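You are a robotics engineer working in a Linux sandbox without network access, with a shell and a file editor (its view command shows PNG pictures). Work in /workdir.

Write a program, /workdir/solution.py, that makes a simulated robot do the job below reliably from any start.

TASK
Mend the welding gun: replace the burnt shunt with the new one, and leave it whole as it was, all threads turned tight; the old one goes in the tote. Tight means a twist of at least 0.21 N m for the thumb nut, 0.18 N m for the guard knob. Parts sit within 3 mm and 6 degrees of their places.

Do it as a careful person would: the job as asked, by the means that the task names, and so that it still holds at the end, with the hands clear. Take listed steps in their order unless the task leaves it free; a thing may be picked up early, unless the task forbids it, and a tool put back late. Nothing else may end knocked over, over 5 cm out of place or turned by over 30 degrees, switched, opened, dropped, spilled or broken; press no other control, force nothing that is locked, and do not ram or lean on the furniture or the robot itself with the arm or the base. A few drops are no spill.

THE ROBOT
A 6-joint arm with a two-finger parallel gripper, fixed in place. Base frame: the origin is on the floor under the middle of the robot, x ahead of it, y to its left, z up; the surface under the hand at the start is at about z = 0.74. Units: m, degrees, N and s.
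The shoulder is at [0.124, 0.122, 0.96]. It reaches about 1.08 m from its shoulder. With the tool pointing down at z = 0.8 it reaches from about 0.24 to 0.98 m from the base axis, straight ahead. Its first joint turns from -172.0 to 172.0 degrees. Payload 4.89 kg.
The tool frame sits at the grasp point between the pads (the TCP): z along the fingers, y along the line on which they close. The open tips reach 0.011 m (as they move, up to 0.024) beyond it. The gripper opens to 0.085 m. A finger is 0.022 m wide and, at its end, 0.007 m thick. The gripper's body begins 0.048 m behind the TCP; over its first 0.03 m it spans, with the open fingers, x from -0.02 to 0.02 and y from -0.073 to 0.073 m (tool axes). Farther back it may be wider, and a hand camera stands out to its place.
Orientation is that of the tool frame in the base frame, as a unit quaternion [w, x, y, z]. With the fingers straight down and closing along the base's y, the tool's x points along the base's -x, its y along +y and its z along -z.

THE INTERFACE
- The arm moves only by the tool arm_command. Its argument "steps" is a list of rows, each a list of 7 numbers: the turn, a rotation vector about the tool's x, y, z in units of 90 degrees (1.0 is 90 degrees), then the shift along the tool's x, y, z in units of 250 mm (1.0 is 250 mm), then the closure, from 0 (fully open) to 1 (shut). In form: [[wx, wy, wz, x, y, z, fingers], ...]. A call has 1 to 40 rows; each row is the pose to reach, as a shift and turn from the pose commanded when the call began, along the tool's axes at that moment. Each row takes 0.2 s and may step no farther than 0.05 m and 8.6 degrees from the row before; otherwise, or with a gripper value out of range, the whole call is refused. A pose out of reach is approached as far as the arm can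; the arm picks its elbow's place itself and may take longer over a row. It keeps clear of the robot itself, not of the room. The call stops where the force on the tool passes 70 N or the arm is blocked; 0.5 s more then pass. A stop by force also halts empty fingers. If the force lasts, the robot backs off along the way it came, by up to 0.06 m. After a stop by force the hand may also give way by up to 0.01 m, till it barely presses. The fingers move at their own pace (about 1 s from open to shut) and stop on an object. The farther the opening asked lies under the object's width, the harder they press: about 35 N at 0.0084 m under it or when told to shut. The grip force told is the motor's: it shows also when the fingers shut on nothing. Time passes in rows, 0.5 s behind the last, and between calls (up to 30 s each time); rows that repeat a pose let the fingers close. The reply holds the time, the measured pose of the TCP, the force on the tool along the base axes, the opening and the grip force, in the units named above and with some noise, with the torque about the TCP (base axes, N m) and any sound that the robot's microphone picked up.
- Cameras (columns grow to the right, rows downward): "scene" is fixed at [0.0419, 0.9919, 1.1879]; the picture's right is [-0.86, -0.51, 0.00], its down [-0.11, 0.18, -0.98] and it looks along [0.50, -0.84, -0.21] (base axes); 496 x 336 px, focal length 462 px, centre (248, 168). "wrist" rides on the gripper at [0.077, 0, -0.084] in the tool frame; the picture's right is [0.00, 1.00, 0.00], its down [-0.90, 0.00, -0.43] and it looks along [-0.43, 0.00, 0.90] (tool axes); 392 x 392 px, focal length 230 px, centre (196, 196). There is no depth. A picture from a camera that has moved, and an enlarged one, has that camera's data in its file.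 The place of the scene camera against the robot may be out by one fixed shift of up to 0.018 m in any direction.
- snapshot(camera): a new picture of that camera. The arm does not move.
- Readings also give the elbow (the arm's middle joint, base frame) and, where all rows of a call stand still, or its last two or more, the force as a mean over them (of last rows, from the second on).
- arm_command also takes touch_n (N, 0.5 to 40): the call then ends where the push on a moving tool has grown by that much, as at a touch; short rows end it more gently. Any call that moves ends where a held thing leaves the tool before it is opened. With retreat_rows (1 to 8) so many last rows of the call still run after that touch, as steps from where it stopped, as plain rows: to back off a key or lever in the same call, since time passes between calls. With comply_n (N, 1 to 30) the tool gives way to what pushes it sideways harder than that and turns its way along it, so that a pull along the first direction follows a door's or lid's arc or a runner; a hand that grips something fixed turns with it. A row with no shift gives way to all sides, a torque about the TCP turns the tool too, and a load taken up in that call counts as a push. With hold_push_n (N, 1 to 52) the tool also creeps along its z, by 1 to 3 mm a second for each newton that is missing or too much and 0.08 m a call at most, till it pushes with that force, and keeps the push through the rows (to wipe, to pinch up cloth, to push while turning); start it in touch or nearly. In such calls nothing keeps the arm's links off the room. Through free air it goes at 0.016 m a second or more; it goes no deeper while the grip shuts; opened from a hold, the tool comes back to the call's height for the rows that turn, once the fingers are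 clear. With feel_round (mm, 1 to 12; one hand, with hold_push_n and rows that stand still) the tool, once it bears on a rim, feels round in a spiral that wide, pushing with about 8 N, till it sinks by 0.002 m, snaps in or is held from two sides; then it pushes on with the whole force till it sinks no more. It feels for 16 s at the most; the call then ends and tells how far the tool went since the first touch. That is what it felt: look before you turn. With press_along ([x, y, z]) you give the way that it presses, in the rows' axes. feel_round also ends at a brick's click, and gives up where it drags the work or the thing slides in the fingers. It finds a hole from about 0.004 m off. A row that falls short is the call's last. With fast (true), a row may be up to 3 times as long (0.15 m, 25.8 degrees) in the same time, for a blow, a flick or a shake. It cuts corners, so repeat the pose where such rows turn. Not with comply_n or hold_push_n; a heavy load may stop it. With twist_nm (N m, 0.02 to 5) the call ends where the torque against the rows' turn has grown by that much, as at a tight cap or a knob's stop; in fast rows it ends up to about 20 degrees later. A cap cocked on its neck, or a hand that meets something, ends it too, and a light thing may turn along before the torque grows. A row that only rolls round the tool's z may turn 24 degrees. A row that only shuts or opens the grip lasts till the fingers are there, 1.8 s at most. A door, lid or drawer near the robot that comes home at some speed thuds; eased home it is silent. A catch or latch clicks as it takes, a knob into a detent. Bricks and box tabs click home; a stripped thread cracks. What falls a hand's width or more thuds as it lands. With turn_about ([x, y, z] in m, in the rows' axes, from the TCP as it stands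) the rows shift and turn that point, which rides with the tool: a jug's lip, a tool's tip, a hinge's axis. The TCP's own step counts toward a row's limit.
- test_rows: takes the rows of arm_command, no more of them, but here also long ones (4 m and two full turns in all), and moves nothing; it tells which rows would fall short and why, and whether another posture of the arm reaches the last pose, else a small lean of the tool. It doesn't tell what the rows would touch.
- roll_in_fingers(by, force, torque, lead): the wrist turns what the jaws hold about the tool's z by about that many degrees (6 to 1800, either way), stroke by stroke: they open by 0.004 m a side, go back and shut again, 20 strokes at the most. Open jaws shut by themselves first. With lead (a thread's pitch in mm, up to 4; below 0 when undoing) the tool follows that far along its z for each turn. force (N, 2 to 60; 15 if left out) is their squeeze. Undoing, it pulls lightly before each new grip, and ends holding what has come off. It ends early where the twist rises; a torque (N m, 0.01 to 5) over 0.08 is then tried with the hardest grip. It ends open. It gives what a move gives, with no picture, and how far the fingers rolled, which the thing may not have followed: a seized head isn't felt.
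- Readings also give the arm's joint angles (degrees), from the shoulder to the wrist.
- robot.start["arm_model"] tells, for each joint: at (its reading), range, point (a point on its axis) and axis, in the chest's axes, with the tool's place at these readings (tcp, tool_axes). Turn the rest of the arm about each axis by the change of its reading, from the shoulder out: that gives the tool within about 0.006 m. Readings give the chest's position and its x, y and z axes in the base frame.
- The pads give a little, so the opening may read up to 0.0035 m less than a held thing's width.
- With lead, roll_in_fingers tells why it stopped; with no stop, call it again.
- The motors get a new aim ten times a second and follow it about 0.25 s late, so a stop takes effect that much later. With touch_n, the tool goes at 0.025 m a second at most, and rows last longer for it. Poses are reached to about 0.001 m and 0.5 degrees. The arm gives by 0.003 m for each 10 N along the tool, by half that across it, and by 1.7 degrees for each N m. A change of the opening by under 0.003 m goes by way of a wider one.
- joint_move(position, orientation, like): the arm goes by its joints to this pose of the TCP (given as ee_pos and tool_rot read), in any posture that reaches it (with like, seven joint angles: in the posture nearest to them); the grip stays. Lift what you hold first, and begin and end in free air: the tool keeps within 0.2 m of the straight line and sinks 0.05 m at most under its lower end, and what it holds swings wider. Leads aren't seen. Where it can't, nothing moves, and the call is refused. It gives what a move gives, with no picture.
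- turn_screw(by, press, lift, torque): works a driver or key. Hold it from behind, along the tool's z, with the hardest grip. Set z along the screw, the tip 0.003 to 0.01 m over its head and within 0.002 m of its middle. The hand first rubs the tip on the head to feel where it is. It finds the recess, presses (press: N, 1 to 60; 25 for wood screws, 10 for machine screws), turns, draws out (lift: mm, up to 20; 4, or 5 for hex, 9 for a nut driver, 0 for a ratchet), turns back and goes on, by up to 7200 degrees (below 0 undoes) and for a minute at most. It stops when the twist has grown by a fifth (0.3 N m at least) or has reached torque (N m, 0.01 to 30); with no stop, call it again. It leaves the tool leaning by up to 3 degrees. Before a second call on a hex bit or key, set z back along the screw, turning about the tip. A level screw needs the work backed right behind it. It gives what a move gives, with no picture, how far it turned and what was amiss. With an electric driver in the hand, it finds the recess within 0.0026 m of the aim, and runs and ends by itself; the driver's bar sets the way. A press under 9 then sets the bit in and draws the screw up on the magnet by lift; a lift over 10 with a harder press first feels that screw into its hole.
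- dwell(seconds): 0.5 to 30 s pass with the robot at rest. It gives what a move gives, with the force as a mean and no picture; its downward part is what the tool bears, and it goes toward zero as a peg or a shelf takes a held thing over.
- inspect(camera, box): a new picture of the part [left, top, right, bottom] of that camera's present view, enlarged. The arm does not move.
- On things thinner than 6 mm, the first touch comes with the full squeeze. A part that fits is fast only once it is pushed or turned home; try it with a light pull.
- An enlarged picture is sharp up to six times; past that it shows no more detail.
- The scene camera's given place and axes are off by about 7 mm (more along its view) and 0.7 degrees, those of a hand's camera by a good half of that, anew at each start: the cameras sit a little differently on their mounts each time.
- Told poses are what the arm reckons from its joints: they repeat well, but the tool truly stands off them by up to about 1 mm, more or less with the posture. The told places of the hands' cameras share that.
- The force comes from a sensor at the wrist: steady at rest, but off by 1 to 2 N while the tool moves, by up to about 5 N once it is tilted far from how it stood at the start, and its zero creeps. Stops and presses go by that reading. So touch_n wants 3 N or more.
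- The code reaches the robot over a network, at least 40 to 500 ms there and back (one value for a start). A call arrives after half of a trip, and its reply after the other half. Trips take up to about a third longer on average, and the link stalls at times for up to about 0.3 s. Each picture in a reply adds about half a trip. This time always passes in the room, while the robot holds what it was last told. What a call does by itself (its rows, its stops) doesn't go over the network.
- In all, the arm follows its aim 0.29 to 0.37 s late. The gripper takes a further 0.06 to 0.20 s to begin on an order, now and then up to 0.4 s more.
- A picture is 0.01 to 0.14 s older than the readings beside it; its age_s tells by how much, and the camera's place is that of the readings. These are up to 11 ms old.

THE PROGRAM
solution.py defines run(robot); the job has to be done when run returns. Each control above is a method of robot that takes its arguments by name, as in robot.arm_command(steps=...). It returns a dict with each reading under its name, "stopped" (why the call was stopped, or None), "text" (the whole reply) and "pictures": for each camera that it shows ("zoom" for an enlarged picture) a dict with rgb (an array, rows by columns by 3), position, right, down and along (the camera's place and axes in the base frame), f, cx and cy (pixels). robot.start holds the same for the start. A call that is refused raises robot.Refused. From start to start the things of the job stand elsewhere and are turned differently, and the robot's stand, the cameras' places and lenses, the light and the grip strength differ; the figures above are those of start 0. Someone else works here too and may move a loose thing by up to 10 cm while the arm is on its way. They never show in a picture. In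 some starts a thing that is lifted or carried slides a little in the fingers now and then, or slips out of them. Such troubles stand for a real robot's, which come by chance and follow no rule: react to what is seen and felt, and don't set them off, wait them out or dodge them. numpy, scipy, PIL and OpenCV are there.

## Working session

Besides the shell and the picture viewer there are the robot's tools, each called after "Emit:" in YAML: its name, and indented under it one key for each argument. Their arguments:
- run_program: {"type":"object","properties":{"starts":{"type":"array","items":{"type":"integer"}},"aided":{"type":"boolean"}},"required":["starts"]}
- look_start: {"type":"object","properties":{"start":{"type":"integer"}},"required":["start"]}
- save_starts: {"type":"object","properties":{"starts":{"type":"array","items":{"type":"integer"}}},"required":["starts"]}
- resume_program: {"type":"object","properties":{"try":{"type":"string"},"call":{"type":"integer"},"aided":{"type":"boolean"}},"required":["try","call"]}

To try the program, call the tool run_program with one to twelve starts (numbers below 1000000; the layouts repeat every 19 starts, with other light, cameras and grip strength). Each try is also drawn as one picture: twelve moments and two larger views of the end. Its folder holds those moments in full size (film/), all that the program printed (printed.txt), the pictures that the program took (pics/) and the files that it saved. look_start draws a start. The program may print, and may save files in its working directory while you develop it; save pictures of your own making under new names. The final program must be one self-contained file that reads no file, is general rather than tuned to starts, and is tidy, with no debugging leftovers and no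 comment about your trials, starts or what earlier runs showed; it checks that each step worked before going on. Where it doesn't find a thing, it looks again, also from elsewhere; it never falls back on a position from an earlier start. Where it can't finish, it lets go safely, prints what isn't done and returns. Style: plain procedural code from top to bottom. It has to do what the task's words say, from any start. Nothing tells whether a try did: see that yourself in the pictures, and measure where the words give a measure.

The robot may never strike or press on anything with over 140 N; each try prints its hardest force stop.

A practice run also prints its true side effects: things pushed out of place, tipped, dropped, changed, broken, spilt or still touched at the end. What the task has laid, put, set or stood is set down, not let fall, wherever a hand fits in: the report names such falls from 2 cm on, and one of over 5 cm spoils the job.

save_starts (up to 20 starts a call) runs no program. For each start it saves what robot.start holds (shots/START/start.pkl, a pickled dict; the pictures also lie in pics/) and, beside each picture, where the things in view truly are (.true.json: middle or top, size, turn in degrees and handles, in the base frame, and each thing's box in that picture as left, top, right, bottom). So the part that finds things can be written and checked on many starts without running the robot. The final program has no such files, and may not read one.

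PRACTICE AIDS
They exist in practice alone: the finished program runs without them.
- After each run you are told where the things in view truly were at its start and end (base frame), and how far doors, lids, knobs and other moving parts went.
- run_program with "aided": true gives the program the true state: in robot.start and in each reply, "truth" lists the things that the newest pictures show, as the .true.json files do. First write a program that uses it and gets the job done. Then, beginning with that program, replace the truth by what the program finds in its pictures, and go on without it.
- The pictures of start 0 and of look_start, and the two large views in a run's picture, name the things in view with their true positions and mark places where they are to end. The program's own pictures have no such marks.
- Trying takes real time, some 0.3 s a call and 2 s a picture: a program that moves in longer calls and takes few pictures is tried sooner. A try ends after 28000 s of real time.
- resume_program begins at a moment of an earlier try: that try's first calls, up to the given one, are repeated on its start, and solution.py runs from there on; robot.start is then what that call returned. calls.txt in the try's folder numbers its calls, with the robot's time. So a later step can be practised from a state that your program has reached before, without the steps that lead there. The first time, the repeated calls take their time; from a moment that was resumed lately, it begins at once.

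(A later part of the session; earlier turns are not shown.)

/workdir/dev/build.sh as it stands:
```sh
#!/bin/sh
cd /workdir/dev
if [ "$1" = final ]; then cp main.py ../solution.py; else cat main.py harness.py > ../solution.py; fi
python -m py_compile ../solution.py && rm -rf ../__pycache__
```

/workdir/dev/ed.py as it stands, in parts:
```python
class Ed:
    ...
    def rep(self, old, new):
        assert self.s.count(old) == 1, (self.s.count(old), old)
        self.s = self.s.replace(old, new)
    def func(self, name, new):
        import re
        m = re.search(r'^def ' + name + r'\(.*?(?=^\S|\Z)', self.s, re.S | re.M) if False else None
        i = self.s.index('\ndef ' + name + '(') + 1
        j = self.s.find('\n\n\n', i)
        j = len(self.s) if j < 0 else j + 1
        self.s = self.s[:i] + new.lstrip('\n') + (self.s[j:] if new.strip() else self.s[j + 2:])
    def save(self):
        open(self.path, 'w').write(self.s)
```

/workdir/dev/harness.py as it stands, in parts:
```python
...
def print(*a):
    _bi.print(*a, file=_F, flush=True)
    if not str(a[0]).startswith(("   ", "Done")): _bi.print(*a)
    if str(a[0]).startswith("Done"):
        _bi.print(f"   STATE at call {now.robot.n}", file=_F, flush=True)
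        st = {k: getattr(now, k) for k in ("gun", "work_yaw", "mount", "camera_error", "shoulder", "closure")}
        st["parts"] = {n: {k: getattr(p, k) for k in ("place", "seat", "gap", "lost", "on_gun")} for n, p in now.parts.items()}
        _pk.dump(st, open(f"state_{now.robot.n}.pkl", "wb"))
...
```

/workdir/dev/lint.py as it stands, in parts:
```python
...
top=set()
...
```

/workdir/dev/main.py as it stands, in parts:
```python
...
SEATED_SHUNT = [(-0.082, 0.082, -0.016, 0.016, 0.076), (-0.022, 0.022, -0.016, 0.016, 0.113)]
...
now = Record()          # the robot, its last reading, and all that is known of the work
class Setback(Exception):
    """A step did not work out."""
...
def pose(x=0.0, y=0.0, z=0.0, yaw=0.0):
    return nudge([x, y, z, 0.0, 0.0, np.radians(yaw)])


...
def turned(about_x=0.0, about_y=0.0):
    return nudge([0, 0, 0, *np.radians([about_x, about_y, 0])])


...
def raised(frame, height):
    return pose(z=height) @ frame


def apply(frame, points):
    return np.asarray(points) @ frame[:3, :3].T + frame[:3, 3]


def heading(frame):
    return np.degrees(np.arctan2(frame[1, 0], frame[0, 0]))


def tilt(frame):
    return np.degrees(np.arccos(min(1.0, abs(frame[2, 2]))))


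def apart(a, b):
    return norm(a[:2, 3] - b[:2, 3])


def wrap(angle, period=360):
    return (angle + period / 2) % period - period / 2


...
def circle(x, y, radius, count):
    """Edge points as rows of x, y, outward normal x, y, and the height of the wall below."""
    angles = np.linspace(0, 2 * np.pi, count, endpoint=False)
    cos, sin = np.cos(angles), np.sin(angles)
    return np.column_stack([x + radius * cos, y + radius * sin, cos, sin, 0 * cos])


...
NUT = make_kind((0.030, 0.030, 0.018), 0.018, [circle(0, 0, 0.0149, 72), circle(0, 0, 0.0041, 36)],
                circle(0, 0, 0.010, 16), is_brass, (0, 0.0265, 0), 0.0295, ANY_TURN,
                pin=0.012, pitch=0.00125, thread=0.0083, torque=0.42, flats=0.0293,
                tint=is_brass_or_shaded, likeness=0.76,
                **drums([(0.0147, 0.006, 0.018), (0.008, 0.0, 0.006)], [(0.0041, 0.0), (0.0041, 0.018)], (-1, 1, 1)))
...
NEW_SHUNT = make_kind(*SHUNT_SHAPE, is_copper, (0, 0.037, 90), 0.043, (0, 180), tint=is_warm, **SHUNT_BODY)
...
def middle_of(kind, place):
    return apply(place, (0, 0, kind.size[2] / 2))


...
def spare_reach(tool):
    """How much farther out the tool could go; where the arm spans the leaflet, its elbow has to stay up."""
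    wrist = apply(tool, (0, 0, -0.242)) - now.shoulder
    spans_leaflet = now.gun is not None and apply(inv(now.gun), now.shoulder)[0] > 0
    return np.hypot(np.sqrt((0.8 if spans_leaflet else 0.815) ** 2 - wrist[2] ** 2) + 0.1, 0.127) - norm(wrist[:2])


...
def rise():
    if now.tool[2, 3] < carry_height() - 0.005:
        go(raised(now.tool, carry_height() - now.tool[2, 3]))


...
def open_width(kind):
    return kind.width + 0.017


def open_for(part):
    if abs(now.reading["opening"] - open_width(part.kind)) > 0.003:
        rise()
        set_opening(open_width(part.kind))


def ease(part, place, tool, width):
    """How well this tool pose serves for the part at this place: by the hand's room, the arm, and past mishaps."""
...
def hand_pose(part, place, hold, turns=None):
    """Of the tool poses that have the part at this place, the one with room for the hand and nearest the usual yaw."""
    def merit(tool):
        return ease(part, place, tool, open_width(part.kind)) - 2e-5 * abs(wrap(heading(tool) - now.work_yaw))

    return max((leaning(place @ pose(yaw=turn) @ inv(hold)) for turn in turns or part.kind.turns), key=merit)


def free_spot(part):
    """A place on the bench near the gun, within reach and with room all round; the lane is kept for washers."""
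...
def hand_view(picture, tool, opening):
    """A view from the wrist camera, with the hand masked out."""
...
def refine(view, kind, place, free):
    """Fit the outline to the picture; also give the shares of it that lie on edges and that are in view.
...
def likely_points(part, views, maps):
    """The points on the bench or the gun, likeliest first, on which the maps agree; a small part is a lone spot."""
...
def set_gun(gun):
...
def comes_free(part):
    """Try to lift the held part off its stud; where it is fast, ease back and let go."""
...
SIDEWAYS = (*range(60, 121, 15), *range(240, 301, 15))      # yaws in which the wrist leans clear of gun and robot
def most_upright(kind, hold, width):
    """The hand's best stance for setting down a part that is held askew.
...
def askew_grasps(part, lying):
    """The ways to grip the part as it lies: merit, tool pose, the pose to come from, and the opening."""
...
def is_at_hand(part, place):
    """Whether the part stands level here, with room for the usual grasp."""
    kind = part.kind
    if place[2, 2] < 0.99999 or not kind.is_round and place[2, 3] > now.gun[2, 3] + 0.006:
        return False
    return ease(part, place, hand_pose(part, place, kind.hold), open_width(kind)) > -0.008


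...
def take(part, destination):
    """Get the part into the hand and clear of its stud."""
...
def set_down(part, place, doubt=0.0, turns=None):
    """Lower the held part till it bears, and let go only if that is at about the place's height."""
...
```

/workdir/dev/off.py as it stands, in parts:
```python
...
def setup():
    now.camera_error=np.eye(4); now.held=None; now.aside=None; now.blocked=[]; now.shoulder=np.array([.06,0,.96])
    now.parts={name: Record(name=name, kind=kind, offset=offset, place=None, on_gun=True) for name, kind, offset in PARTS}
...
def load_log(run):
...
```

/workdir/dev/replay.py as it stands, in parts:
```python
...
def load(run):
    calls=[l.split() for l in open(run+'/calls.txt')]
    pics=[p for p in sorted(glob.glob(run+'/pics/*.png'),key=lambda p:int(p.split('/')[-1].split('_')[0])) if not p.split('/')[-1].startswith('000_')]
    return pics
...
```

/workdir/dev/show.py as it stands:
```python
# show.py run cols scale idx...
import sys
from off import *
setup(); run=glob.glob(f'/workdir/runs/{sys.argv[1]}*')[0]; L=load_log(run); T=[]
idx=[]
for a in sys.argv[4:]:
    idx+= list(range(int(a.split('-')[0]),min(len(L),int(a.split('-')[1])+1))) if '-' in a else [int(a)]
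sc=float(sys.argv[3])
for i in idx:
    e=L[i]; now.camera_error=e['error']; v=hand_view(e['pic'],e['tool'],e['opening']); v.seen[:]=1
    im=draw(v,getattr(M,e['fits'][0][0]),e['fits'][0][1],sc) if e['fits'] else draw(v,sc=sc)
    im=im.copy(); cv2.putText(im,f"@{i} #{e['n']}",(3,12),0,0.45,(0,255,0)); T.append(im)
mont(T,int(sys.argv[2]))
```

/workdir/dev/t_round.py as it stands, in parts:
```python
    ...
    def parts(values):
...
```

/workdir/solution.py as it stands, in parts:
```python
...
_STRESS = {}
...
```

```bash
cd /workdir/dev; cat ed.py; cat > parktest.py <<'EOF'
from off import *
import json,time
def over(part,place):
    p=np.linspace(np.array(part.offset[:2]),(inv(now.gun)@place)[:2,3],200)
    return round(float(np.mean((p[:,0]>-.112)&(p[:,0]<.13)&(abs(p[:,1])<.197))*norm(p[-1]-p[0])),2)
for s in range(19):
    setup()
    st=pickle.load(open(f'/workdir/shots/{s}/start.pkl','rb'))
    now.shoulder=np.add(st["chest position"], st["arm_model"]["point"][0])
    T={}
    for c in ('scene','wrist'):
        j=json.load(open(f'/workdir/shots/{s}/pics/000_{c}.true.json'))
        for t in (j if isinstance(j,list) else j['things']): T[t['name']]=t
    g=T.get('shunt guard')
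    set_gun(pose(*g['centre'][:2],0.74,g['yaw']+90))
    P=now.parts
    P['new shunt'].place=pose(*T['new shunt']['centre'][:2],0.74,T['new shunt']['yaw']+90); P['new shunt'].on_gun=False
    t=T.get('tote'); P['tote'].place=pose(*t.get('centre',t.get('top'))[:2],0.74,t['yaw']) if t else now.gun@pose(0.1,-0.35,0,90); P['tote'].on_gun=False
    out=[]; t0=time.time()
    for n in ["knob", "guard", "front nut"]+(["rear nut"] if not hasattr(M,'SHELVES') else [])+["front washer"]:
        P[n].place=free_spot(P[n]); P[n].on_gun=False; out.append((*np.round((inv(now.gun)@P[n].place)[:2,3],2).tolist(),over(P[n],P[n].place),'' if is_at_hand(P[n],P[n].place) else 'X'))
    print(s,' '.join('(%5.2f %5.2f|%.2f%s)'%o for o in out),round(time.time()-t0,1),'shunt',np.round((inv(now.gun)@P['new shunt'].place)[:2,3],2),'tote',np.round((inv(now.gun)@P['tote'].place)[:2,3],2),'robot',np.round(apply(inv(now.gun),now.shoulder)[:2],2))
EOF
python parktest.py
```

```text
class Ed:
    def __init__(self, path='main.py'):
        self.path = path; self.s = open(path).read()
    def rep(self, old, new):
        assert self.s.count(old) == 1, (self.s.count(old), old)
        self.s = self.s.replace(old, new)
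    def func(self, name, new):
        import re
        m = re.search(r'^def ' + name + r'\(.*?(?=^\S|\Z)', self.s, re.S | re.M) if False else None
        i = self.s.index('\ndef ' + name + '(') + 1
        j = self.s.find('\n\n\n', i)
        j = len(self.s) if j < 0 else j + 1
        self.s = self.s[:i] + new.lstrip('\n') + (self.s[j:] if new.strip() else self.s[j + 2:])
    def save(self):
        open(self.path, 'w').write(self.s)
0 (-0.19 -0.12|0.12) (-0.09  0.32|0.20) (-0.19  0.12|0.06) (-0.19 -0.24|0.24) (-0.17  0.00|0.05) 1.2 shunt [0.13 0.24] tote [ 0.06 -0.4 ] robot [-0.55  0.  ]
1 (-0.19 -0.12|0.12) (-0.27 -0.26|0.16) (-0.19  0.12|0.06) (-0.11 -0.34|0.22) (-0.17  0.00|0.05) 1.3 shunt [-0.06  0.32] tote [ 0.06 -0.38] robot [-0.62 -0.09]
2 (-0.19 -0.12|0.12) (-0.11 -0.32|0.21) (-0.29 -0.18|0.06) (-0.15  0.30|0.24) (-0.17  0.00|0.05) 1.3 shunt [0.04 0.32] tote [ 0.09 -0.41] robot [-0.62 -0.04]
3 (-0.19 -0.12|0.12) (-0.25  0.16|0.13) (-0.19 -0.24|0.10) (-0.27 -0.06|0.18) (-0.17  0.00|0.05) 1.1 shunt [0.02 0.26] tote [ 0.13 -0.32] robot [-0.6   0.15]
4 (-0.19 -0.12|0.12) (-0.13 -0.32|0.21) (-0.23  0.10|0.05) ( 0.07  0.30|0.20) (-0.17  0.00|0.05) 1.4 shunt [-0.09  0.22] tote [ 0.07 -0.38] robot [-0.55 -0.1 ]
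5 (-0.19 -0.20|0.14) (-0.01  0.32|0.20) (-0.07 -0.32|0.20) (-0.19  0.30|0.26) (-0.15 -0.02|0.05) 1.3 shunt [-0.17  0.1 ] tote [ 0.11 -0.33] robot [-0.62 -0.19]
6 (-0.19 -0.12|0.12) (-0.07 -0.32|0.20) (-0.19  0.12|0.06) (-0.19  0.24|0.24) (-0.17  0.00|0.05) 1.1 shunt [0.04 0.23] tote [ 0.2  -0.24] robot [-0.55  0.05]
7 (-0.19 -0.12|0.12) (-0.11 -0.32|0.21) (-0.19  0.12|0.06) (-0.29 -0.06|0.18) (-0.17  0.00|0.05) 1.3 shunt [-0.    0.33] tote [ 0.1  -0.35] robot [-0.72 -0.04]
8 (-0.19 -0.16|0.13) (-0.07 -0.32|0.20) (-0.07  0.30|0.20) (-0.17  0.28|0.26) (-0.17  0.00|0.05) 1.3 shunt [0.13 0.25] tote [ 0.14 -0.4 ] robot [-0.62 -0.14]
9 (-0.19 -0.12|0.12) (-0.09  0.32|0.20) (-0.19  0.12|0.06) (-0.19 -0.24|0.24) (-0.17  0.00|0.05) 1.2 shunt [0.16 0.29] tote [ 0.1  -0.34] robot [-0.67 -0.04]
10 (-0.19 -0.12|0.12) (-0.27  0.14|0.13) (-0.03 -0.32|0.20) (-0.19 -0.24|0.24) (-0.17  0.00|0.05) 1.2 shunt [-0.    0.31] tote [ 0.1  -0.39] robot [-0.67  0.04]
11 (-0.19 -0.12|0.12) (-0.13 -0.32|0.21) (-0.01  0.30|0.20) ( 0.07  0.30|0.20) (-0.17  0.00|0.05) 1.3 shunt [-0.2   0.23] tote [ 0.12 -0.33] robot [-0.67 -0.19]
12 (-0.19 -0.12|0.12) (-0.15 -0.32|0.22) (-0.19  0.12|0.06) (-0.19  0.24|0.24) (-0.17  0.00|0.05) 1.3 shunt [0.08 0.26] tote [ 0.08 -0.32] robot [-0.67 -0.09]
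13 (-0.19 -0.12|0.12) (-0.19 -0.32|0.22) (-0.29 -0.06|0.05) (-0.23  0.10|0.19) (-0.17  0.00|0.05) 1.4 shunt [-0.13  0.28] tote [ 0.05 -0.39] robot [-0.67  0.01]
14 (-0.19 -0.12|0.12) (-0.13 -0.32|0.21) (-0.19  0.12|0.06) (-0.29 -0.16|0.19) (-0.17  0.00|0.05) 1.3 shunt [-0.03  0.3 ] tote [ 0.08 -0.37] robot [-0.67 -0.09]
15 (-0.03  0.30|0.25) ( 0.13  0.42|0.21) (-0.07 -0.30|0.20) (-0.03  0.42|0.20) (-0.11  0.26|0.20) 1.2 shunt [0.16 0.21] tote [ 0.05 -0.32] robot [0.75 0.04]
16 (-0.19 -0.12|0.12) (-0.27 -0.26|0.16) (-0.29 -0.02|0.05) ( 0.03  0.30|0.20) (-0.17  0.00|0.05) 1.3 shunt [-0.16  0.2 ] tote [ 0.05 -0.36] robot [-0.72  0.01]
17 (-0.19 -0.12|0.12) (-0.05 -0.32|0.20) (-0.19  0.12|0.06) ( 0.03  0.30|0.20) (-0.17  0.00|0.05) 1.1 shunt [-0.19  0.31] tote [ 0.18 -0.32] robot [-0.55  0.05]
18 (-0.19 -0.12|0.12) (-0.27  0.14|0.13) (-0.29 -0.06|0.05) (-0.19 -0.24|0.24) (-0.17  0.00|0.05) 1.1 shunt [-0.07  0.37] tote [ 0.19 -0.24] robot [-0.7  -0.05]
```

```bash
cd /workdir/dev; python show.py 040_start57 4 1 107-118
```

```text
(no output)
```

View /tmp/m.png

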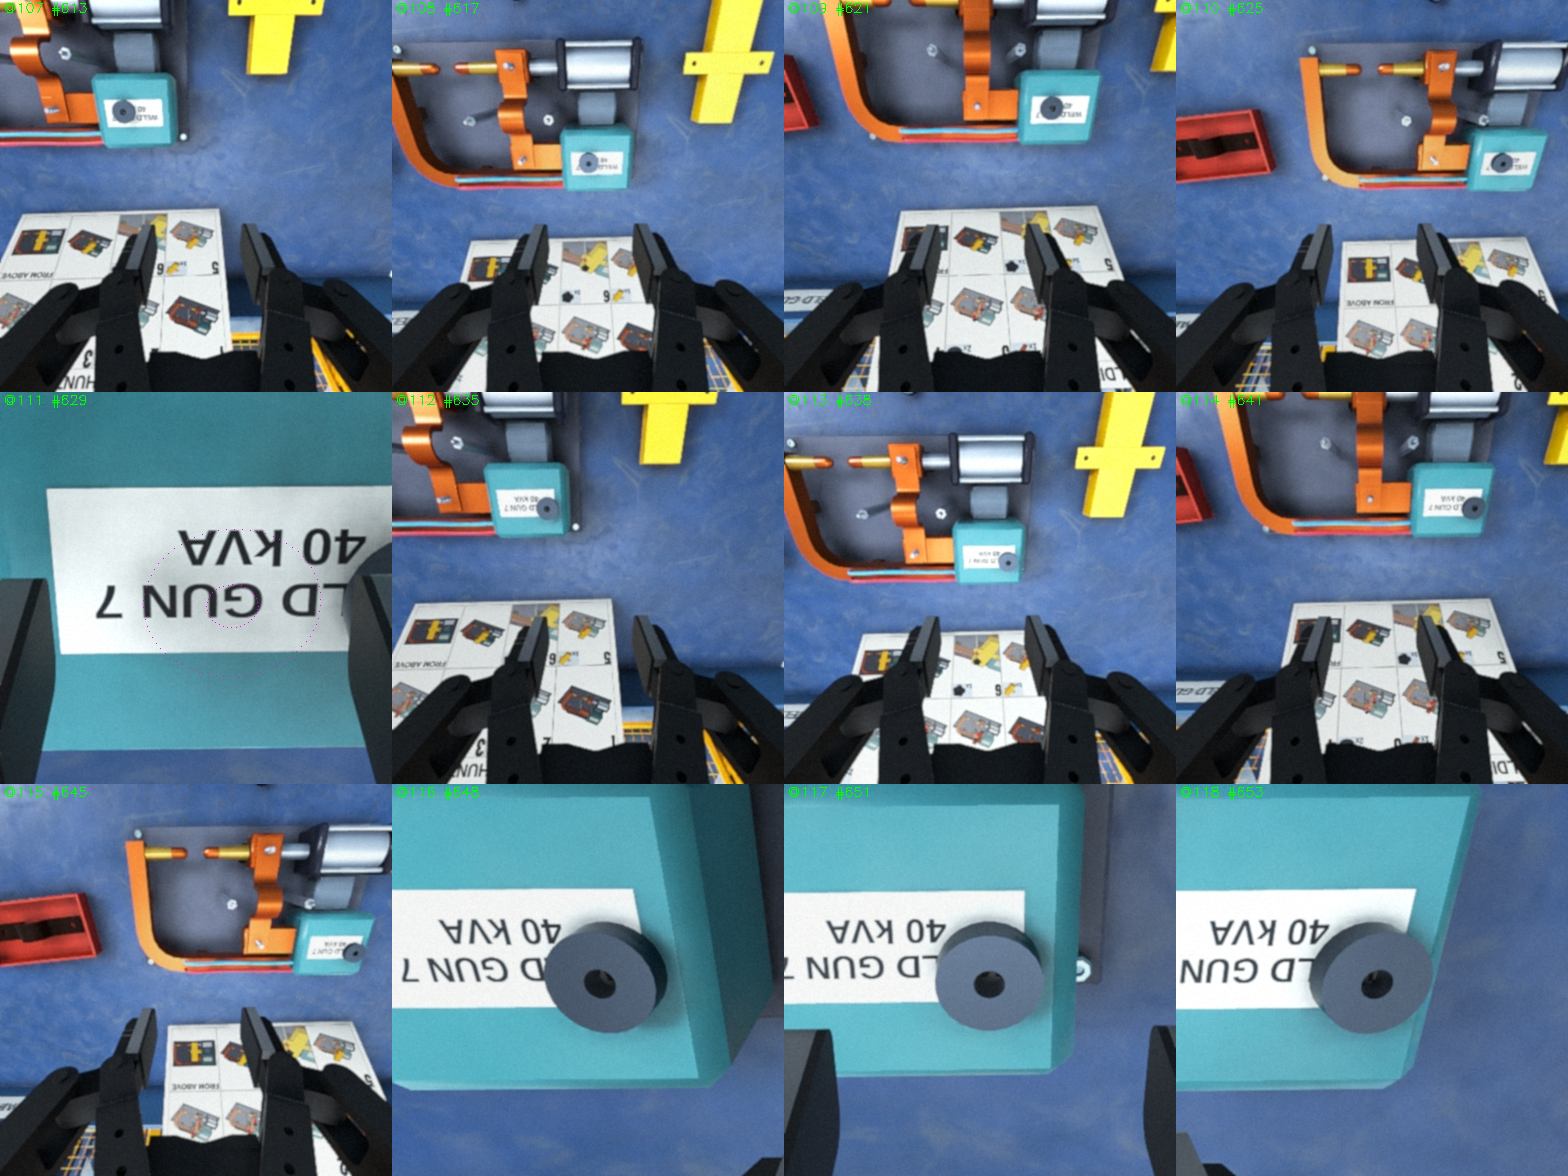

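```bash
cd /workdir/dev; grep -h "HOLD.*nut" ../runs/03[5-8]*/log.txt ../runs/04*/log.txt | awk '{print}' | sed 's/ *HOLD [a-z]* nut//' | head -60 | column -c 200; cat > nutr.py <<'EOF'
from off import *
import sys
from multiprocessing import Pool
def work(run):
    setup(); L=load_log(run); out=[]
    for i,e in enumerate(L):
        for name,near,radius,swing,lifts,place,cam,seen in e['asks']:
            if name=='NUT' and place is not None and len(lifts)>1:
                T=[t for t in e['truth'] or [] if 'nut' in t['name'] and 'centre' in t]
                if not T: continue
                t=min(T,key=lambda t:norm(np.array(t['centre'])-place[:3,3])); c=np.array(t['centre'])-[0,0,0.009]
                if norm(c-place[:3,3])>0.006: continue
                now.camera_error=e['error']; v=hand_view(e['pic'],e['tool'],e['opening']); v.seen=np.float32(seen); row=[radius,len(lifts)]
                for r in (0.0149,0.0148,0.0147,0.0146):
                    NUT.edges=np.vstack([circle(0,0,r,72),circle(0,0,0.0041,36)])
                    p,sup,vis=refine(v,NUT,place,True); row+=[(p[2,3]-c[2])*1e3,sup]
                out.append(row)
    return out
runs=sorted(glob.glob('/workdir/runs/038*')+glob.glob('/workdir/runs/040*'))
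R=np.array([r for o in Pool(4).map(work,runs) for r in o])
for rad in np.unique(R[:,0]):
    S=R[R[:,0]==rad]; print(rad,len(S),'mean',np.round(S[:,2:].mean(0),2),'sd',np.round(S[:,2:].std(0),2))
EOF
nproc; time python nutr.py
```

```text
2
0.006 26 mean [-1.73  0.99 -0.96  1.   -0.18  1.    0.6   1.  ] sd [0.29 0.02 0.3  0.01 0.32 0.01 0.33 0.01]
0.012 26 mean [0.37 1.   0.8  1.   1.21 1.   1.6  1.  ] sd [0.65 0.   0.66 0.   0.66 0.   0.66 0.  ]
0.025 2 mean [-2.44  1.   -1.13  0.99  0.19  0.99  1.48  0.99] sd [0.27 0.   0.26 0.01 0.25 0.01 0.24 0.  ]bash: column: command not found

real	0m3.316s
user	0m3.904s
sys	0m1.797s
```

```bash
cd /workdir/dev; grep -h -B2 "HOLD.*nut" ../runs/038*/log.txt ../runs/04*/log.txt | grep "free=True\|HOLD" | sed 's/.*tl\([0-9.]*\) err/tl\1 err/; s/ *HOLD [a-z]* nut/HOLD/' | paste - - | head -40; grep -l "does not go onto\|did not take on" ../runs/03*/log.txt ../runs/04*/log.txt ../runs/039*/printed.txt
```

```text
tl1.5 err([-0.6, -1.1, 0.5], 17.7, 0)	HOLD [-0.3 -0.2 -0. ] [ 0.2 -0.1 -0.1]
tl0.7 err([-0.3, -0.8, -0.5], -59.2, 0)	HOLD [-0.1 -0.2 -0.1] [0.2 0.  0. ]
tl2.2 err([-0.7, -0.8, 1.0], -18.0, 1)	HOLD [ 0.9 -0.5  0.1] [ 0.2 -0.  -0. ]
tl2.5 err([-1.0, 0.2, 1.1], -17.9, 0)	HOLD [ 0.7 -0.3 -0.2] [-0.3 -0.2  0. ]
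tl1.1 err([-1.3, -1.3, 0.3], 17.7, 1)	HOLD [0.3 0.  0. ] [-0.   0.4  0.1]
tl1.2 err([-1.0, -0.8, -0.3], -24.8, 0)	HOLD [-0.2 -0.2 -0. ] [-0.2  0.2  0. ]
tl1.4 err([-0.7, -0.9, 0.2], -21.4, 1)	HOLD [ 0.1 -0.1 -0.1] [-0.4 -0.  -0.1]
tl2.1 err([-1.1, 1.8, 0.6], -17.8, 1)	HOLD [-0.6  0.5 -0.2] [-0.4 -0.2 -0.1]
tl1.7 err([-0.8, 2.0, 0.4], 18.1, 0)	HOLD [-0.4  0.4 -0. ] [-0.2 -0.1 -0.1]
tl1.9 err([0.3, -1.2, -0.2], 18.0, 0)	HOLD [ 0.7 -0.1 -0.1] [ 0.1 -0.1 -0. ]
tl0.7 err([-0.2, -0.7, -0.3], 17.3, 1)	HOLD [ 0.2 -0.1  0. ] [-0.   0.1  0. ]
tl1.0 err([-1.2, -0.5, -0.2], 17.9, 0)	HOLD [-0.6 -0.1  0.1] [-0.2  0.1  0. ]
tl0.9 err([-0.6, -0.5, 0.2], 18.1, 0)	HOLD [ 0.1 -0.1  0. ] [ 0.1  0.3 -0. ]
tl1.8 err([-1.0, 0.1, 1.0], 18.2, 0)	HOLD [-0.6  0.3  0. ] [-0.2  0.2 -0. ]
tl1.0 err([-1.0, -0.3, 0.2], 18.1, 1)	HOLD [-0.5  0.3 -0.2] [-0.1  0.2 -0. ]
tl1.1 err([-1.8, 0.5, 0.7], -11.0, 0)	HOLD [ 0.8  0.1 -0.1] [ 0.   0.3 -0. ]
tl1.0 err([-0.6, 1.0, 0.3], -18.2, 1)	HOLD [ 0.5 -0.  -0.1] [ 0.5  0.1 -0. ]
tl0.6 err([-0.3, 0.4, -1.2], 54.9, 0)	HOLD [0.8 0.1 0.2] [-0.  -0.  -0.1]
tl1.7 err([-1.1, -1.1, 0.3], 89.4, 0)	HOLD [ 0.2 -0.1  0.2] [ 0.  -0.5  0. ]
tl1.5 err([-0.9, -0.9, 0.5], 17.3, 1)	HOLD [ 0.5 -0.2  0.2] [0.1 0.1 0. ]
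tl2.2 err([-2.0, -0.7, 1.4], -17.9, 0)	HOLD [-0.3  0.1  0.1] [-0.1  0.1 -0. ]
tl1.7 err([-1.1, -0.7, 1.1], -18.8, 0)	HOLD [ 0.7  0.1 -0.2] [-0.1  0.1 -0.1]
tl1.3 err([-0.6, -1.9, 0.8], 17.8, 0)	HOLD [-0.2 -0.3  0. ] [ 0.1 -0.1  0. ]
tl1.9 err([-0.9, -1.4, 1.2], -18.3, 0)	HOLD [ 0.2 -0.2 -0.2] [-0.2 -0.2  0. ]
tl1.7 err([-0.8, 0.8, 1.6], -59.2, 1)	HOLD [-0.5  0.1 -0.2] [-0.4 -0.1  0. ]
tl1.3 err([-0.6, 0.6, 0.7], 16.9, 0)	HOLD [-0.4 -0.  -0.2] [ 0.1 -0.1 -0. ]
../runs/035_start6/log.txt
../runs/036_start26/log.txt
```

```bash
cd /workdir/dev; cp main.py main_v8_pre.py; cat > /tmp/e.py <<'EOF'
import sys; sys.path.insert(0,'/workdir/dev')
from ed import Ed
e=Ed()
# shelf
e.rep('''# Obstacles in the gun's frame: x from, x to, y from, y to, top.
GUN = [
    (-0.112, 0.130, -0.198, 0.196, 0.010),      # base plate
    (0.020, 0.122, 0.060, 0.172, 0.088),        # transformer
''','''# Obstacles in the gun's frame: x from, x to, y from, y to, top.
TRANSFORMER = (0.020, 0.122, 0.060, 0.172, 0.088)
GUN = [
    TRANSFORMER,
    (-0.112, 0.130, -0.198, 0.196, 0.010),      # base plate
''')
e.rep('''SHELF = (0.068, 0.105, 0.088)                   # the transformer's flat top, next to the rear stud
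LANE = (-0.17, 0.0, 0.0)                        # the bench next to the front stud
''','''LANE = (-0.17, 0.0)                             # the bench next to the front stud
SHELF = {"rear nut": (0.068, 0.139), "rear washer": (0.068, 0.09)}      # on the transformer, next to the rear stud
''')
e.rep('''np.linspace(0.07, 0.16, 9), SHELF[2])''','''np.linspace(0.07, 0.16, 9), TRANSFORMER[4])''')
e.func('park','''
def park(part):
    """Lay the part aside; those of the rear stud have their shortest way to the transformer's top."""
    spot = pose(*apply(now.gun, (*SHELF[part.name], TRANSFORMER[4])), now.work_yaw) if part.name in SHELF else None
    if spot is None or any(apart(spot, tool) < 0.03 for tool in now.blocked):
        spot = free_spot(part)
    take(part, spot)
    set_down(part, spot)
    rise()
''')
# spots
e.rep('''    """A place on the bench near the gun, within reach and with room all round; the lane is kept for washers."""
''','''    """A place on the bench near the gun, within reach and with room all round.

    The lane is kept for washers; other small parts go beside it, so that they soon leave the gun's nooks behind.
    """
''')
e.rep('''        merit = 1.5 * min(0.2, apart(place, now.parts["new shunt"].place)) - np.hypot(x, y)
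''','''        way = off_lane if part.kind.is_round else np.hypot(x, y)
        merit = 1.5 * min(0.2, apart(place, now.parts["new shunt"].place)) - way
''')
e.rep('''        if room > 0.008 and merit + 8 * min(room, 0.04) > best_merit:
''','''        if room > 0.008 and merit + 8 * min(room, 0.04) > best_merit and is_at_hand(part, place):
''')
s=e.s; i=s.index('\ndef is_at_hand(')+1; j=s.index('\n\n\n',i)+3; f=s[i:j]; e.s=s[:i]+s[j:]
e.rep('def free_spot(part):', f+'def free_spot(part):')
# lean
e.rep('''    """Far out, the hand leans about its closing line, by as little as leaves some reach to spare."""
    if spare_reach(tool) > 0.015:
''','''    """Far out, an upright hand leans about its closing line, by as little as leaves some reach to spare."""
    if spare_reach(tool) > 0.015 or tilt(tool) > 10:
''')
# settled
e.func('settled','''
def settled(part, place):
    """The place made level, and put on a surface under the part if it is at about that height."""
    x, y, _ = (inv(now.gun) @ place)[:3, 3]
    tops = [top for x0, x1, y0, y1, top in GUN + SEATED_SHUNT
            if max(x0 - x, x - x1, y0 - y, y - y1) < part.kind.size[0] / 2]
    levels = now.gun[2, 3] + np.array([0.0, *tops])
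    level = levels[np.argmin(abs(levels - place[2, 3]))]
    return pose(*place[:2, 3], level if abs(level - place[2, 3]) < 0.004 else place[2, 3], heading(place))
''')
e.rep('return settled(place) if','return settled(part, place) if')
e.rep('return merit, settled(level)','return merit, settled(part, level)')
e.rep('''tilt(place) < 10 and -0.004 < (place''','''tilt(place) < 10 and -0.011 < (place''')
e.func('is_seated','''
def is_seated(part, place):
    """A part cannot sink below its seat. The shunt is seen less exactly than the rest, but its studs leave it no play."""
    if place is None:
        return False
    slack = 2 if part.kind is NEW_SHUNT else 1
    height = (place - part.seat)[2, 3]
    return apart(place, part.seat) < 0.003 * slack and -0.007 < height < 0.003 * slack and tilt(place) < 5 * slack
''')
e.rep('''        if on_gun and not comes_free(part):
            raise Setback(f"the {part.name} sticks on its studs")''','''        if apart(part.place, part.seat) < 0.01 and not comes_free(part):
            raise Setback(f"the {part.name} sticks on its stud")''')
e.save()
EOF
python /tmp/e.py; python lint.py; sed -i "s/'SHELVES'/'TRANSFORMER'/" parktest.py; python parktest.py
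```

```text
unused top ['run']
long [1503] 1592
0 (-0.19 -0.12|0.12) (-0.09  0.32|0.20) (-0.19  0.12|0.06) (-0.17  0.00|0.05) 5.9 shunt [0.13 0.24] tote [ 0.06 -0.4 ] robot [-0.55  0.  ]
1 (-0.19 -0.12|0.12) (-0.27 -0.26|0.16) (-0.19  0.12|0.06) (-0.17  0.00|0.05) 4.8 shunt [-0.06  0.32] tote [ 0.06 -0.38] robot [-0.62 -0.09]
2 (-0.19 -0.12|0.12) (-0.11 -0.32|0.21) (-0.29 -0.18|0.06) (-0.17  0.00|0.05) 5.1 shunt [0.04 0.32] tote [ 0.09 -0.41] robot [-0.62 -0.04]
3 (-0.19 -0.12|0.12) (-0.25  0.16|0.13) (-0.27 -0.06|0.05) (-0.17  0.00|0.05) 6.6 shunt [0.02 0.26] tote [ 0.13 -0.32] robot [-0.6   0.15]
4 (-0.19 -0.12|0.12) (-0.13 -0.32|0.21) (-0.23  0.10|0.05) (-0.17  0.00|0.05) 3.5 shunt [-0.09  0.22] tote [ 0.07 -0.38] robot [-0.55 -0.1 ]
5 (-0.19 -0.20|0.14) (-0.01  0.32|0.20) (-0.25  0.28|0.09) (-0.15 -0.02|0.05) 5.5 shunt [-0.17  0.1 ] tote [ 0.11 -0.33] robot [-0.62 -0.19]
6 (-0.19 -0.12|0.12) (-0.07 -0.32|0.20) (-0.19  0.12|0.06) (-0.17  0.00|0.05) 5.2 shunt [0.04 0.23] tote [ 0.2  -0.24] robot [-0.55  0.05]
7 (-0.19 -0.12|0.12) (-0.11 -0.32|0.21) (-0.23  0.10|0.05) (-0.17  0.00|0.05) 5.8 shunt [-0.    0.33] tote [ 0.1  -0.35] robot [-0.72 -0.04]
8 (-0.19 -0.16|0.13) (-0.07 -0.32|0.20) (-0.19  0.12|0.06) (-0.17  0.00|0.05) 5.1 shunt [0.13 0.25] tote [ 0.14 -0.4 ] robot [-0.62 -0.14]
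9 (-0.19 -0.12|0.12) (-0.09  0.32|0.20) (-0.19  0.12|0.06) (-0.17  0.00|0.05) 6.6 shunt [0.16 0.29] tote [ 0.1  -0.34] robot [-0.67 -0.04]
10 (-0.19 -0.12|0.12) (-0.27  0.14|0.13) (-0.19 -0.24|0.10) (-0.17  0.00|0.05) 4.7 shunt [-0.    0.31] tote [ 0.1  -0.39] robot [-0.67  0.04]
11 (-0.19 -0.12|0.12) (-0.13 -0.32|0.21) (-0.29 -0.26|0.07) (-0.17  0.00|0.05) 4.4 shunt [-0.2   0.23] tote [ 0.12 -0.33] robot [-0.67 -0.19]
12 (-0.19 -0.12|0.12) (-0.15 -0.32|0.22) (-0.19  0.12|0.06) (-0.17  0.00|0.05) 4.7 shunt [0.08 0.26] tote [ 0.08 -0.32] robot [-0.67 -0.09]
13 (-0.19 -0.12|0.12) (-0.19 -0.32|0.22) (-0.29 -0.06|0.05) (-0.17  0.00|0.05) 4.1 shunt [-0.13  0.28] tote [ 0.05 -0.39] robot [-0.67  0.01]
14 (-0.19 -0.12|0.12) (-0.13 -0.32|0.21) (-0.19  0.12|0.06) (-0.17  0.00|0.05) 4.4 shunt [-0.03  0.3 ] tote [ 0.08 -0.37] robot [-0.67 -0.09]
15 (-0.09  0.30|0.26) ( 0.07  0.42|0.20) (-0.07 -0.30|0.20) (-0.03  0.26|0.20) 1.3 shunt [0.16 0.21] tote [ 0.05 -0.32] robot [0.75 0.04]
16 (-0.19 -0.12|0.12) (-0.27 -0.26|0.16) (-0.29 -0.02|0.05) (-0.17  0.00|0.05) 4.1 shunt [-0.16  0.2 ] tote [ 0.05 -0.36] robot [-0.72  0.01]
17 (-0.19 -0.12|0.12) (-0.05 -0.32|0.20) (-0.19  0.12|0.06) (-0.17  0.00|0.05) 4.2 shunt [-0.19  0.31] tote [ 0.18 -0.32] robot [-0.55  0.05]
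18 (-0.29  0.00|0.11) (-0.27 -0.14|0.13) (-0.19  0.12|0.06) (-0.17  0.02|0.05) 4.4 shunt [-0.07  0.37] tote [ 0.19 -0.24] robot [-0.7  -0.05]
```

```bash
cd /workdir/dev; cat > /tmp/e.py <<'EOF'
import sys; sys.path.insert(0,'/workdir/dev')
from ed import Ed
e=Ed()
e.rep('''TRANSFORMER = (0.020, 0.122, 0.060, 0.172, 0.088)
GUN = [
    TRANSFORMER,
    (-0.112, 0.130, -0.198, 0.196, 0.010),      # base plate
''','''GUN = [
    (-0.112, 0.130, -0.198, 0.196, 0.010),      # base plate
    (0.020, 0.122, 0.060, 0.172, 0.088),        # transformer
''')
e.rep('''SHELF = {"rear nut": (0.068, 0.139), "rear washer": (0.068, 0.09)}      # on the transformer, next to the rear stud
''','''SHELF_Z = 0.088                                 # the transformer's flat top, next to the rear stud
SHELF = {"rear nut": (0.068, 0.139, SHELF_Z), "rear washer": (0.068, 0.09, SHELF_Z)}
''')
e.rep('TRANSFORMER[4])\n                return','SHELF_Z)\n                return')
e.rep('''(*SHELF[part.name], TRANSFORMER[4]))''','''SHELF[part.name])''')
e.rep('''        if apart(part.place, part.seat) < 0.01 and not comes_free(part):
            raise Setback(f"the {part.name} sticks on its stud")''','''        if on_gun and not comes_free(part):
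            raise Setback(f"the {part.name} sticks on its stud")''')
e.rep('''    """A part cannot sink below its seat. The shunt is seen less exactly than the rest, but its studs leave it no play."""''',
'''    """No part can sink below its seat. The shunt is seen less exactly than the rest, but has no play on its studs."""''')
e.rep('''    kind, best, checked = part.kind, 0.0, []
    open_for(part)
''','''    kind, best, checked = part.kind, 0.0, []
    haunts = [middle_of(kind, part.memory.place)] if kind.is_round else []
    if part.name in SHELF:
        haunts += [apply(raised(now.gun, kind.top / 2), spot) for spot in SHELF.values()]
    open_for(part)
''')
e.rep('''        former = [middle_of(kind, part.memory.place)] if kind.is_round else []
        for point in likely_points(part, views, maps) + former:''','''        for point in likely_points(part, views, maps) + haunts:''')
e.save()
EOF
python /tmp/e.py; python lint.py; cat > parktest2.py <<'EOF'
from off import *
import json,time
for s in range(19):
    setup()
    st=pickle.load(open(f'/workdir/shots/{s}/start.pkl','rb'))
    now.shoulder=np.add(st["chest position"], st["arm_model"]["point"][0])
    T={}
    for c in ('scene','wrist'):
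        j=json.load(open(f'/workdir/shots/{s}/pics/000_{c}.true.json'))
        for t in (j if isinstance(j,list) else j['things']): T[t['name']]=t
    g=T.get('shunt guard')
    set_gun(pose(*g['centre'][:2],0.74,g['yaw']+90))
    P=now.parts
    P['new shunt'].place=pose(*T['new shunt']['centre'][:2],0.74,T['new shunt']['yaw']+90); P['new shunt'].on_gun=False
    t=T.get('tote'); P['tote'].place=pose(*t.get('centre',t.get('top'))[:2],0.74,t['yaw']) if t else now.gun@pose(0.1,-0.35,0,90); P['tote'].on_gun=False
    out=[]
    for n in ["knob", "guard", "front nut","rear nut","front washer","rear washer"]:
        P[n].place=free_spot(P[n]) if n not in SHELF else pose(*apply(now.gun,SHELF[n]),now.work_yaw); P[n].on_gun=False
    for n in ["rear nut","rear washer"]:
        p=P[n]; h=hand_pose(p,p.place,p.kind.hold); out.append((n,round(wrap(heading(h)-now.work_yaw)),round(tilt(h)),round(ease(p,p.place,h,open_width(p.kind)),4)))
    for n in ["burnt shunt","new shunt","rear nut"]:
        out.append((n,np.round((inv(now.gun)@free_spot(P[n]))[:2,3],2).tolist()))
    # righting a nut that lies on its side
    p=P['rear nut']; spot=free_spot(p); lying=spot@pose(z=0.0147)@turned(90,0)@pose(z=-0.009)
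    _,grasp,_,w=max(askew_grasps(p,lying),key=lambda o:o[0]); hold=most_upright(p.kind,inv(grasp)@lying,0.0295)[1]
    h=hand_pose(p,spot,hold,SIDEWAYS); out.append(('right',round(tilt(h)),round(ease(p,spot,h,0.047),4),round(spare_reach(h),3)))
    print(s,out)
EOF
python parktest2.py
```

```text
unused top ['run']
long [] 1594
0 [('rear nut', 75, 0, np.float64(0.0093)), ('rear washer', 75, 0, np.float64(0.0092)), ('burnt shunt', [-0.15, -0.28]), ('new shunt', [-0.15, -0.28]), ('rear nut', [-0.19, -0.24]), ('right', 60, np.float64(0.01), np.float64(0.283))]
1 [('rear nut', 75, 0, np.float64(0.0093)), ('rear washer', 75, 0, np.float64(0.0093)), ('burnt shunt', [-0.15, -0.4]), ('new shunt', [-0.15, -0.4]), ('rear nut', [-0.11, -0.34]), ('right', 52, np.float64(0.0098), np.float64(0.209))]
2 [('rear nut', 75, 0, np.float64(0.0093)), ('rear washer', 75, 0, np.float64(0.0092)), ('burnt shunt', [-0.15, 0.34]), ('new shunt', [-0.15, 0.34]), ('rear nut', [-0.19, 0.12]), ('right', 20, np.float64(0.0075), np.float64(0.466))]
3 [('rear nut', -75, 0, np.float64(0.0094)), ('rear washer', 75, 0, np.float64(0.0091)), ('burnt shunt', [-0.07, -0.28]), ('new shunt', [-0.07, -0.28]), ('rear nut', [-0.29, -0.18]), ('right', 60, np.float64(0.01), np.float64(0.252))]
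4 [('rear nut', 75, 0, np.float64(0.0093)), ('rear washer', 75, 0, np.float64(0.0093)), ('burnt shunt', [0.03, 0.38]), ('new shunt', [-0.25, 0.2]), ('rear nut', [-0.27, 0.22]), ('right', 20, np.float64(0.0087), np.float64(0.427))]
5 [('rear nut', 75, 0, np.float64(0.0094)), ('rear washer', 75, 0, np.float64(0.0094)), ('burnt shunt', [-0.13, -0.3]), ('new shunt', [-0.13, -0.3]), ('rear nut', [-0.27, -0.3]), ('right', 60, np.float64(0.0099), np.float64(0.372))]
6 [('rear nut', -75, 0, np.float64(0.0093)), ('rear washer', 75, 0, np.float64(0.0092)), ('burnt shunt', [-0.19, 0.28]), ('new shunt', [-0.17, 0.28]), ('rear nut', [-0.19, 0.24]), ('right', 20, np.float64(0.0091), np.float64(0.51))]
7 [('rear nut', 75, 0, np.float64(0.0093)), ('rear washer', 75, 0, np.float64(0.0092)), ('burnt shunt', [-0.19, 0.28]), ('new shunt', [-0.19, 0.28]), ('rear nut', [-0.29, -0.06]), ('right', 60, np.float64(0.0096), np.float64(0.356))]
8 [('rear nut', 75, 0, np.float64(0.0094)), ('rear washer', 75, 0, np.float64(0.0093)), ('burnt shunt', [-0.17, 0.28]), ('new shunt', [-0.17, 0.28]), ('rear nut', [-0.27, -0.26]), ('right', 60, np.float64(0.0099), np.float64(0.399))]
9 [('rear nut', 75, 0, np.float64(0.0093)), ('rear washer', 75, 0, np.float64(0.0092)), ('burnt shunt', [-0.09, -0.28]), ('new shunt', [-0.09, -0.28]), ('rear nut', [-0.27, -0.08]), ('right', 60, np.float64(0.0097), np.float64(0.498))]
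10 [('rear nut', -75, 0, np.float64(0.0093)), ('rear washer', 75, 0, np.float64(0.0092)), ('burnt shunt', [-0.05, -0.26]), ('new shunt', [-0.05, -0.26]), ('rear nut', [-0.09, -0.32]), ('right', 36, np.float64(0.0076), np.float64(0.22))]
11 [('rear nut', 75, 0, np.float64(0.0094)), ('rear washer', 75, 0, np.float64(0.0094)), ('burnt shunt', [-0.01, 0.34]), ('new shunt', [-0.01, 0.34]), ('rear nut', [-0.01, 0.3]), ('right', 52, np.float64(0.0095), np.float64(0.006))]
12 [('rear nut', 75, 0, np.float64(0.0093)), ('rear washer', 75, 0, np.float64(0.0093)), ('burnt shunt', [-0.17, 0.28]), ('new shunt', [-0.17, 0.28]), ('rear nut', [-0.27, -0.14]), ('right', 60, np.float64(0.0097), np.float64(0.492))]
13 [('rear nut', -75, 0, np.float64(0.0093)), ('rear washer', 75, 0, np.float64(0.0092)), ('burnt shunt', [-0.25, 0.1]), ('new shunt', [-0.25, 0.1]), ('rear nut', [-0.23, 0.1]), ('right', 60, np.float64(0.0098), np.float64(0.363))]
14 [('rear nut', 75, 0, np.float64(0.0093)), ('rear washer', 75, 0, np.float64(0.0093)), ('burnt shunt', [-0.23, 0.32]), ('new shunt', [-0.21, 0.28]), ('rear nut', [-0.29, -0.16]), ('right', 60, np.float64(0.0099), np.float64(0.367))]
15 [('rear nut', -75, 0, np.float64(0.0094)), ('rear washer', 75, 0, np.float64(0.0091)), ('burnt shunt', [0.05, -0.5]), ('new shunt', [0.05, -0.5]), ('rear nut', [0.23, 0.42]), ('right', 60, np.float64(0.0098), np.float64(0.157))]
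16 [('rear nut', -75, 0, np.float64(0.0093)), ('rear washer', 75, 0, np.float64(0.0092)), ('burnt shunt', [-0.01, 0.34]), ('new shunt', [-0.01, 0.34]), ('rear nut', [-0.27, 0.08]), ('right', 60, np.float64(0.0045), np.float64(0.349))]
17 [('rear nut', -75, 0, np.float64(0.0093)), ('rear washer', 75, 0, np.float64(0.0092)), ('burnt shunt', [0.03, 0.32]), ('new shunt', [0.01, 0.34]), ('rear nut', [-0.21, -0.24]), ('right', 60, np.float64(0.0098), np.float64(0.343))]
18 [('rear nut', 75, 0, np.float64(0.0093)), ('rear washer', 75, 0, np.float64(0.0093)), ('burnt shunt', [-0.03, -0.28]), ('new shunt', [-0.03, -0.28]), ('rear nut', [-0.29, 0.12]), ('right', 20, np.float64(0.0093), np.float64(0.546))]
```

```bash
cd /workdir/dev; sed -i 's/"rear nut": (0.068, 0.139, SHELF_Z), "rear washer": (0.068, 0.09, SHELF_Z)/"rear nut": (0.068, 0.146, SHELF_Z), "rear washer": (0.068, 0.086, SHELF_Z)/' main.py; python parktest2.py | cut -c1-110 | sed 's/np.float64//g' | head -19; cat > stress.py <<'EOF'
_STRESS.update(washer=(0.3,0.2), guard=(0.15,0.5), shunt=(0.2,0.5), nut=(0.45,0.25), knob=(0.3,0.35))
PATIENCE = 1100
class _Over(Exception): pass
_note, _run3 = note, run
def note(reading):
    if reading["time_s"] > 3400: raise _Over()
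    return _note(reading)
def run(robot):
    try: _run3(robot)
    except _Over: print("Out of the test's time")
EOF
./build.sh; cat stress.py >> ../solution.py
```

```text
0 [('rear nut', 0, 0, (0.01)), ('rear washer', 0, 0, (0.01)), ('burnt shunt', [-0.15, -0.2
1 [('rear nut', 0, 0, (0.0099)), ('rear washer', 0, 0, (0.01)), ('burnt shunt', [-0.15, -0
2 [('rear nut', 0, 0, (0.01)), ('rear washer', 0, 0, (0.01)), ('burnt shunt', [-0.15, 0.34
3 [('rear nut', 0, 0, (0.0099)), ('rear washer', 0, 0, (0.0098)), ('burnt shunt', [-0.07, 
4 [('rear nut', 0, 0, (0.0099)), ('rear washer', 0, 0, (0.01)), ('burnt shunt', [0.03, 0.3
5 [('rear nut', 0, 0, (0.0098)), ('rear washer', 0, 0, (0.0099)), ('burnt shunt', [-0.13, 
6 [('rear nut', 0, 0, (0.01)), ('rear washer', 0, 0, (0.0099)), ('burnt shunt', [-0.19, 0.
7 [('rear nut', 0, 0, (0.01)), ('rear washer', 0, 0, (0.01)), ('burnt shunt', [-0.19, 0.28
8 [('rear nut', 0, 0, (0.0099)), ('rear washer', 0, 0, (0.0099)), ('burnt shunt', [-0.17, 
9 [('rear nut', 0, 0, (0.01)), ('rear washer', 0, 0, (0.01)), ('burnt shunt', [-0.09, -0.2
10 [('rear nut', 0, 0, (0.01)), ('rear washer', 0, 0, (0.0099)), ('burnt shunt', [-0.05, -
11 [('rear nut', 0, 0, (0.0098)), ('rear washer', 0, 0, (0.0099)), ('burnt shunt', [-0.01,
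12 [('rear nut', 0, 0, (0.0099)), ('rear washer', 0, 0, (0.01)), ('burnt shunt', [-0.17, 0
13 [('rear nut', 0, 0, (0.01)), ('rear washer', 0, 0, (0.01)), ('burnt shunt', [-0.25, 0.1
14 [('rear nut', 0, 0, (0.0099)), ('rear washer', 0, 0, (0.01)), ('burnt shunt', [-0.23, 0
15 [('rear nut', 0, 0, (0.0098)), ('rear washer', 0, 0, (0.0098)), ('burnt shunt', [0.05, 
16 [('rear nut', 0, 0, (0.01)), ('rear washer', 0, 0, (0.01)), ('burnt shunt', [-0.01, 0.3
17 [('rear nut', 0, 0, (0.01)), ('rear washer', 0, 0, (0.0099)), ('burnt shunt', [0.03, 0.
18 [('rear nut', 0, 0, (0.01)), ('rear washer', 0, 0, (0.01)), ('burnt shunt', [-0.03, -0.
```

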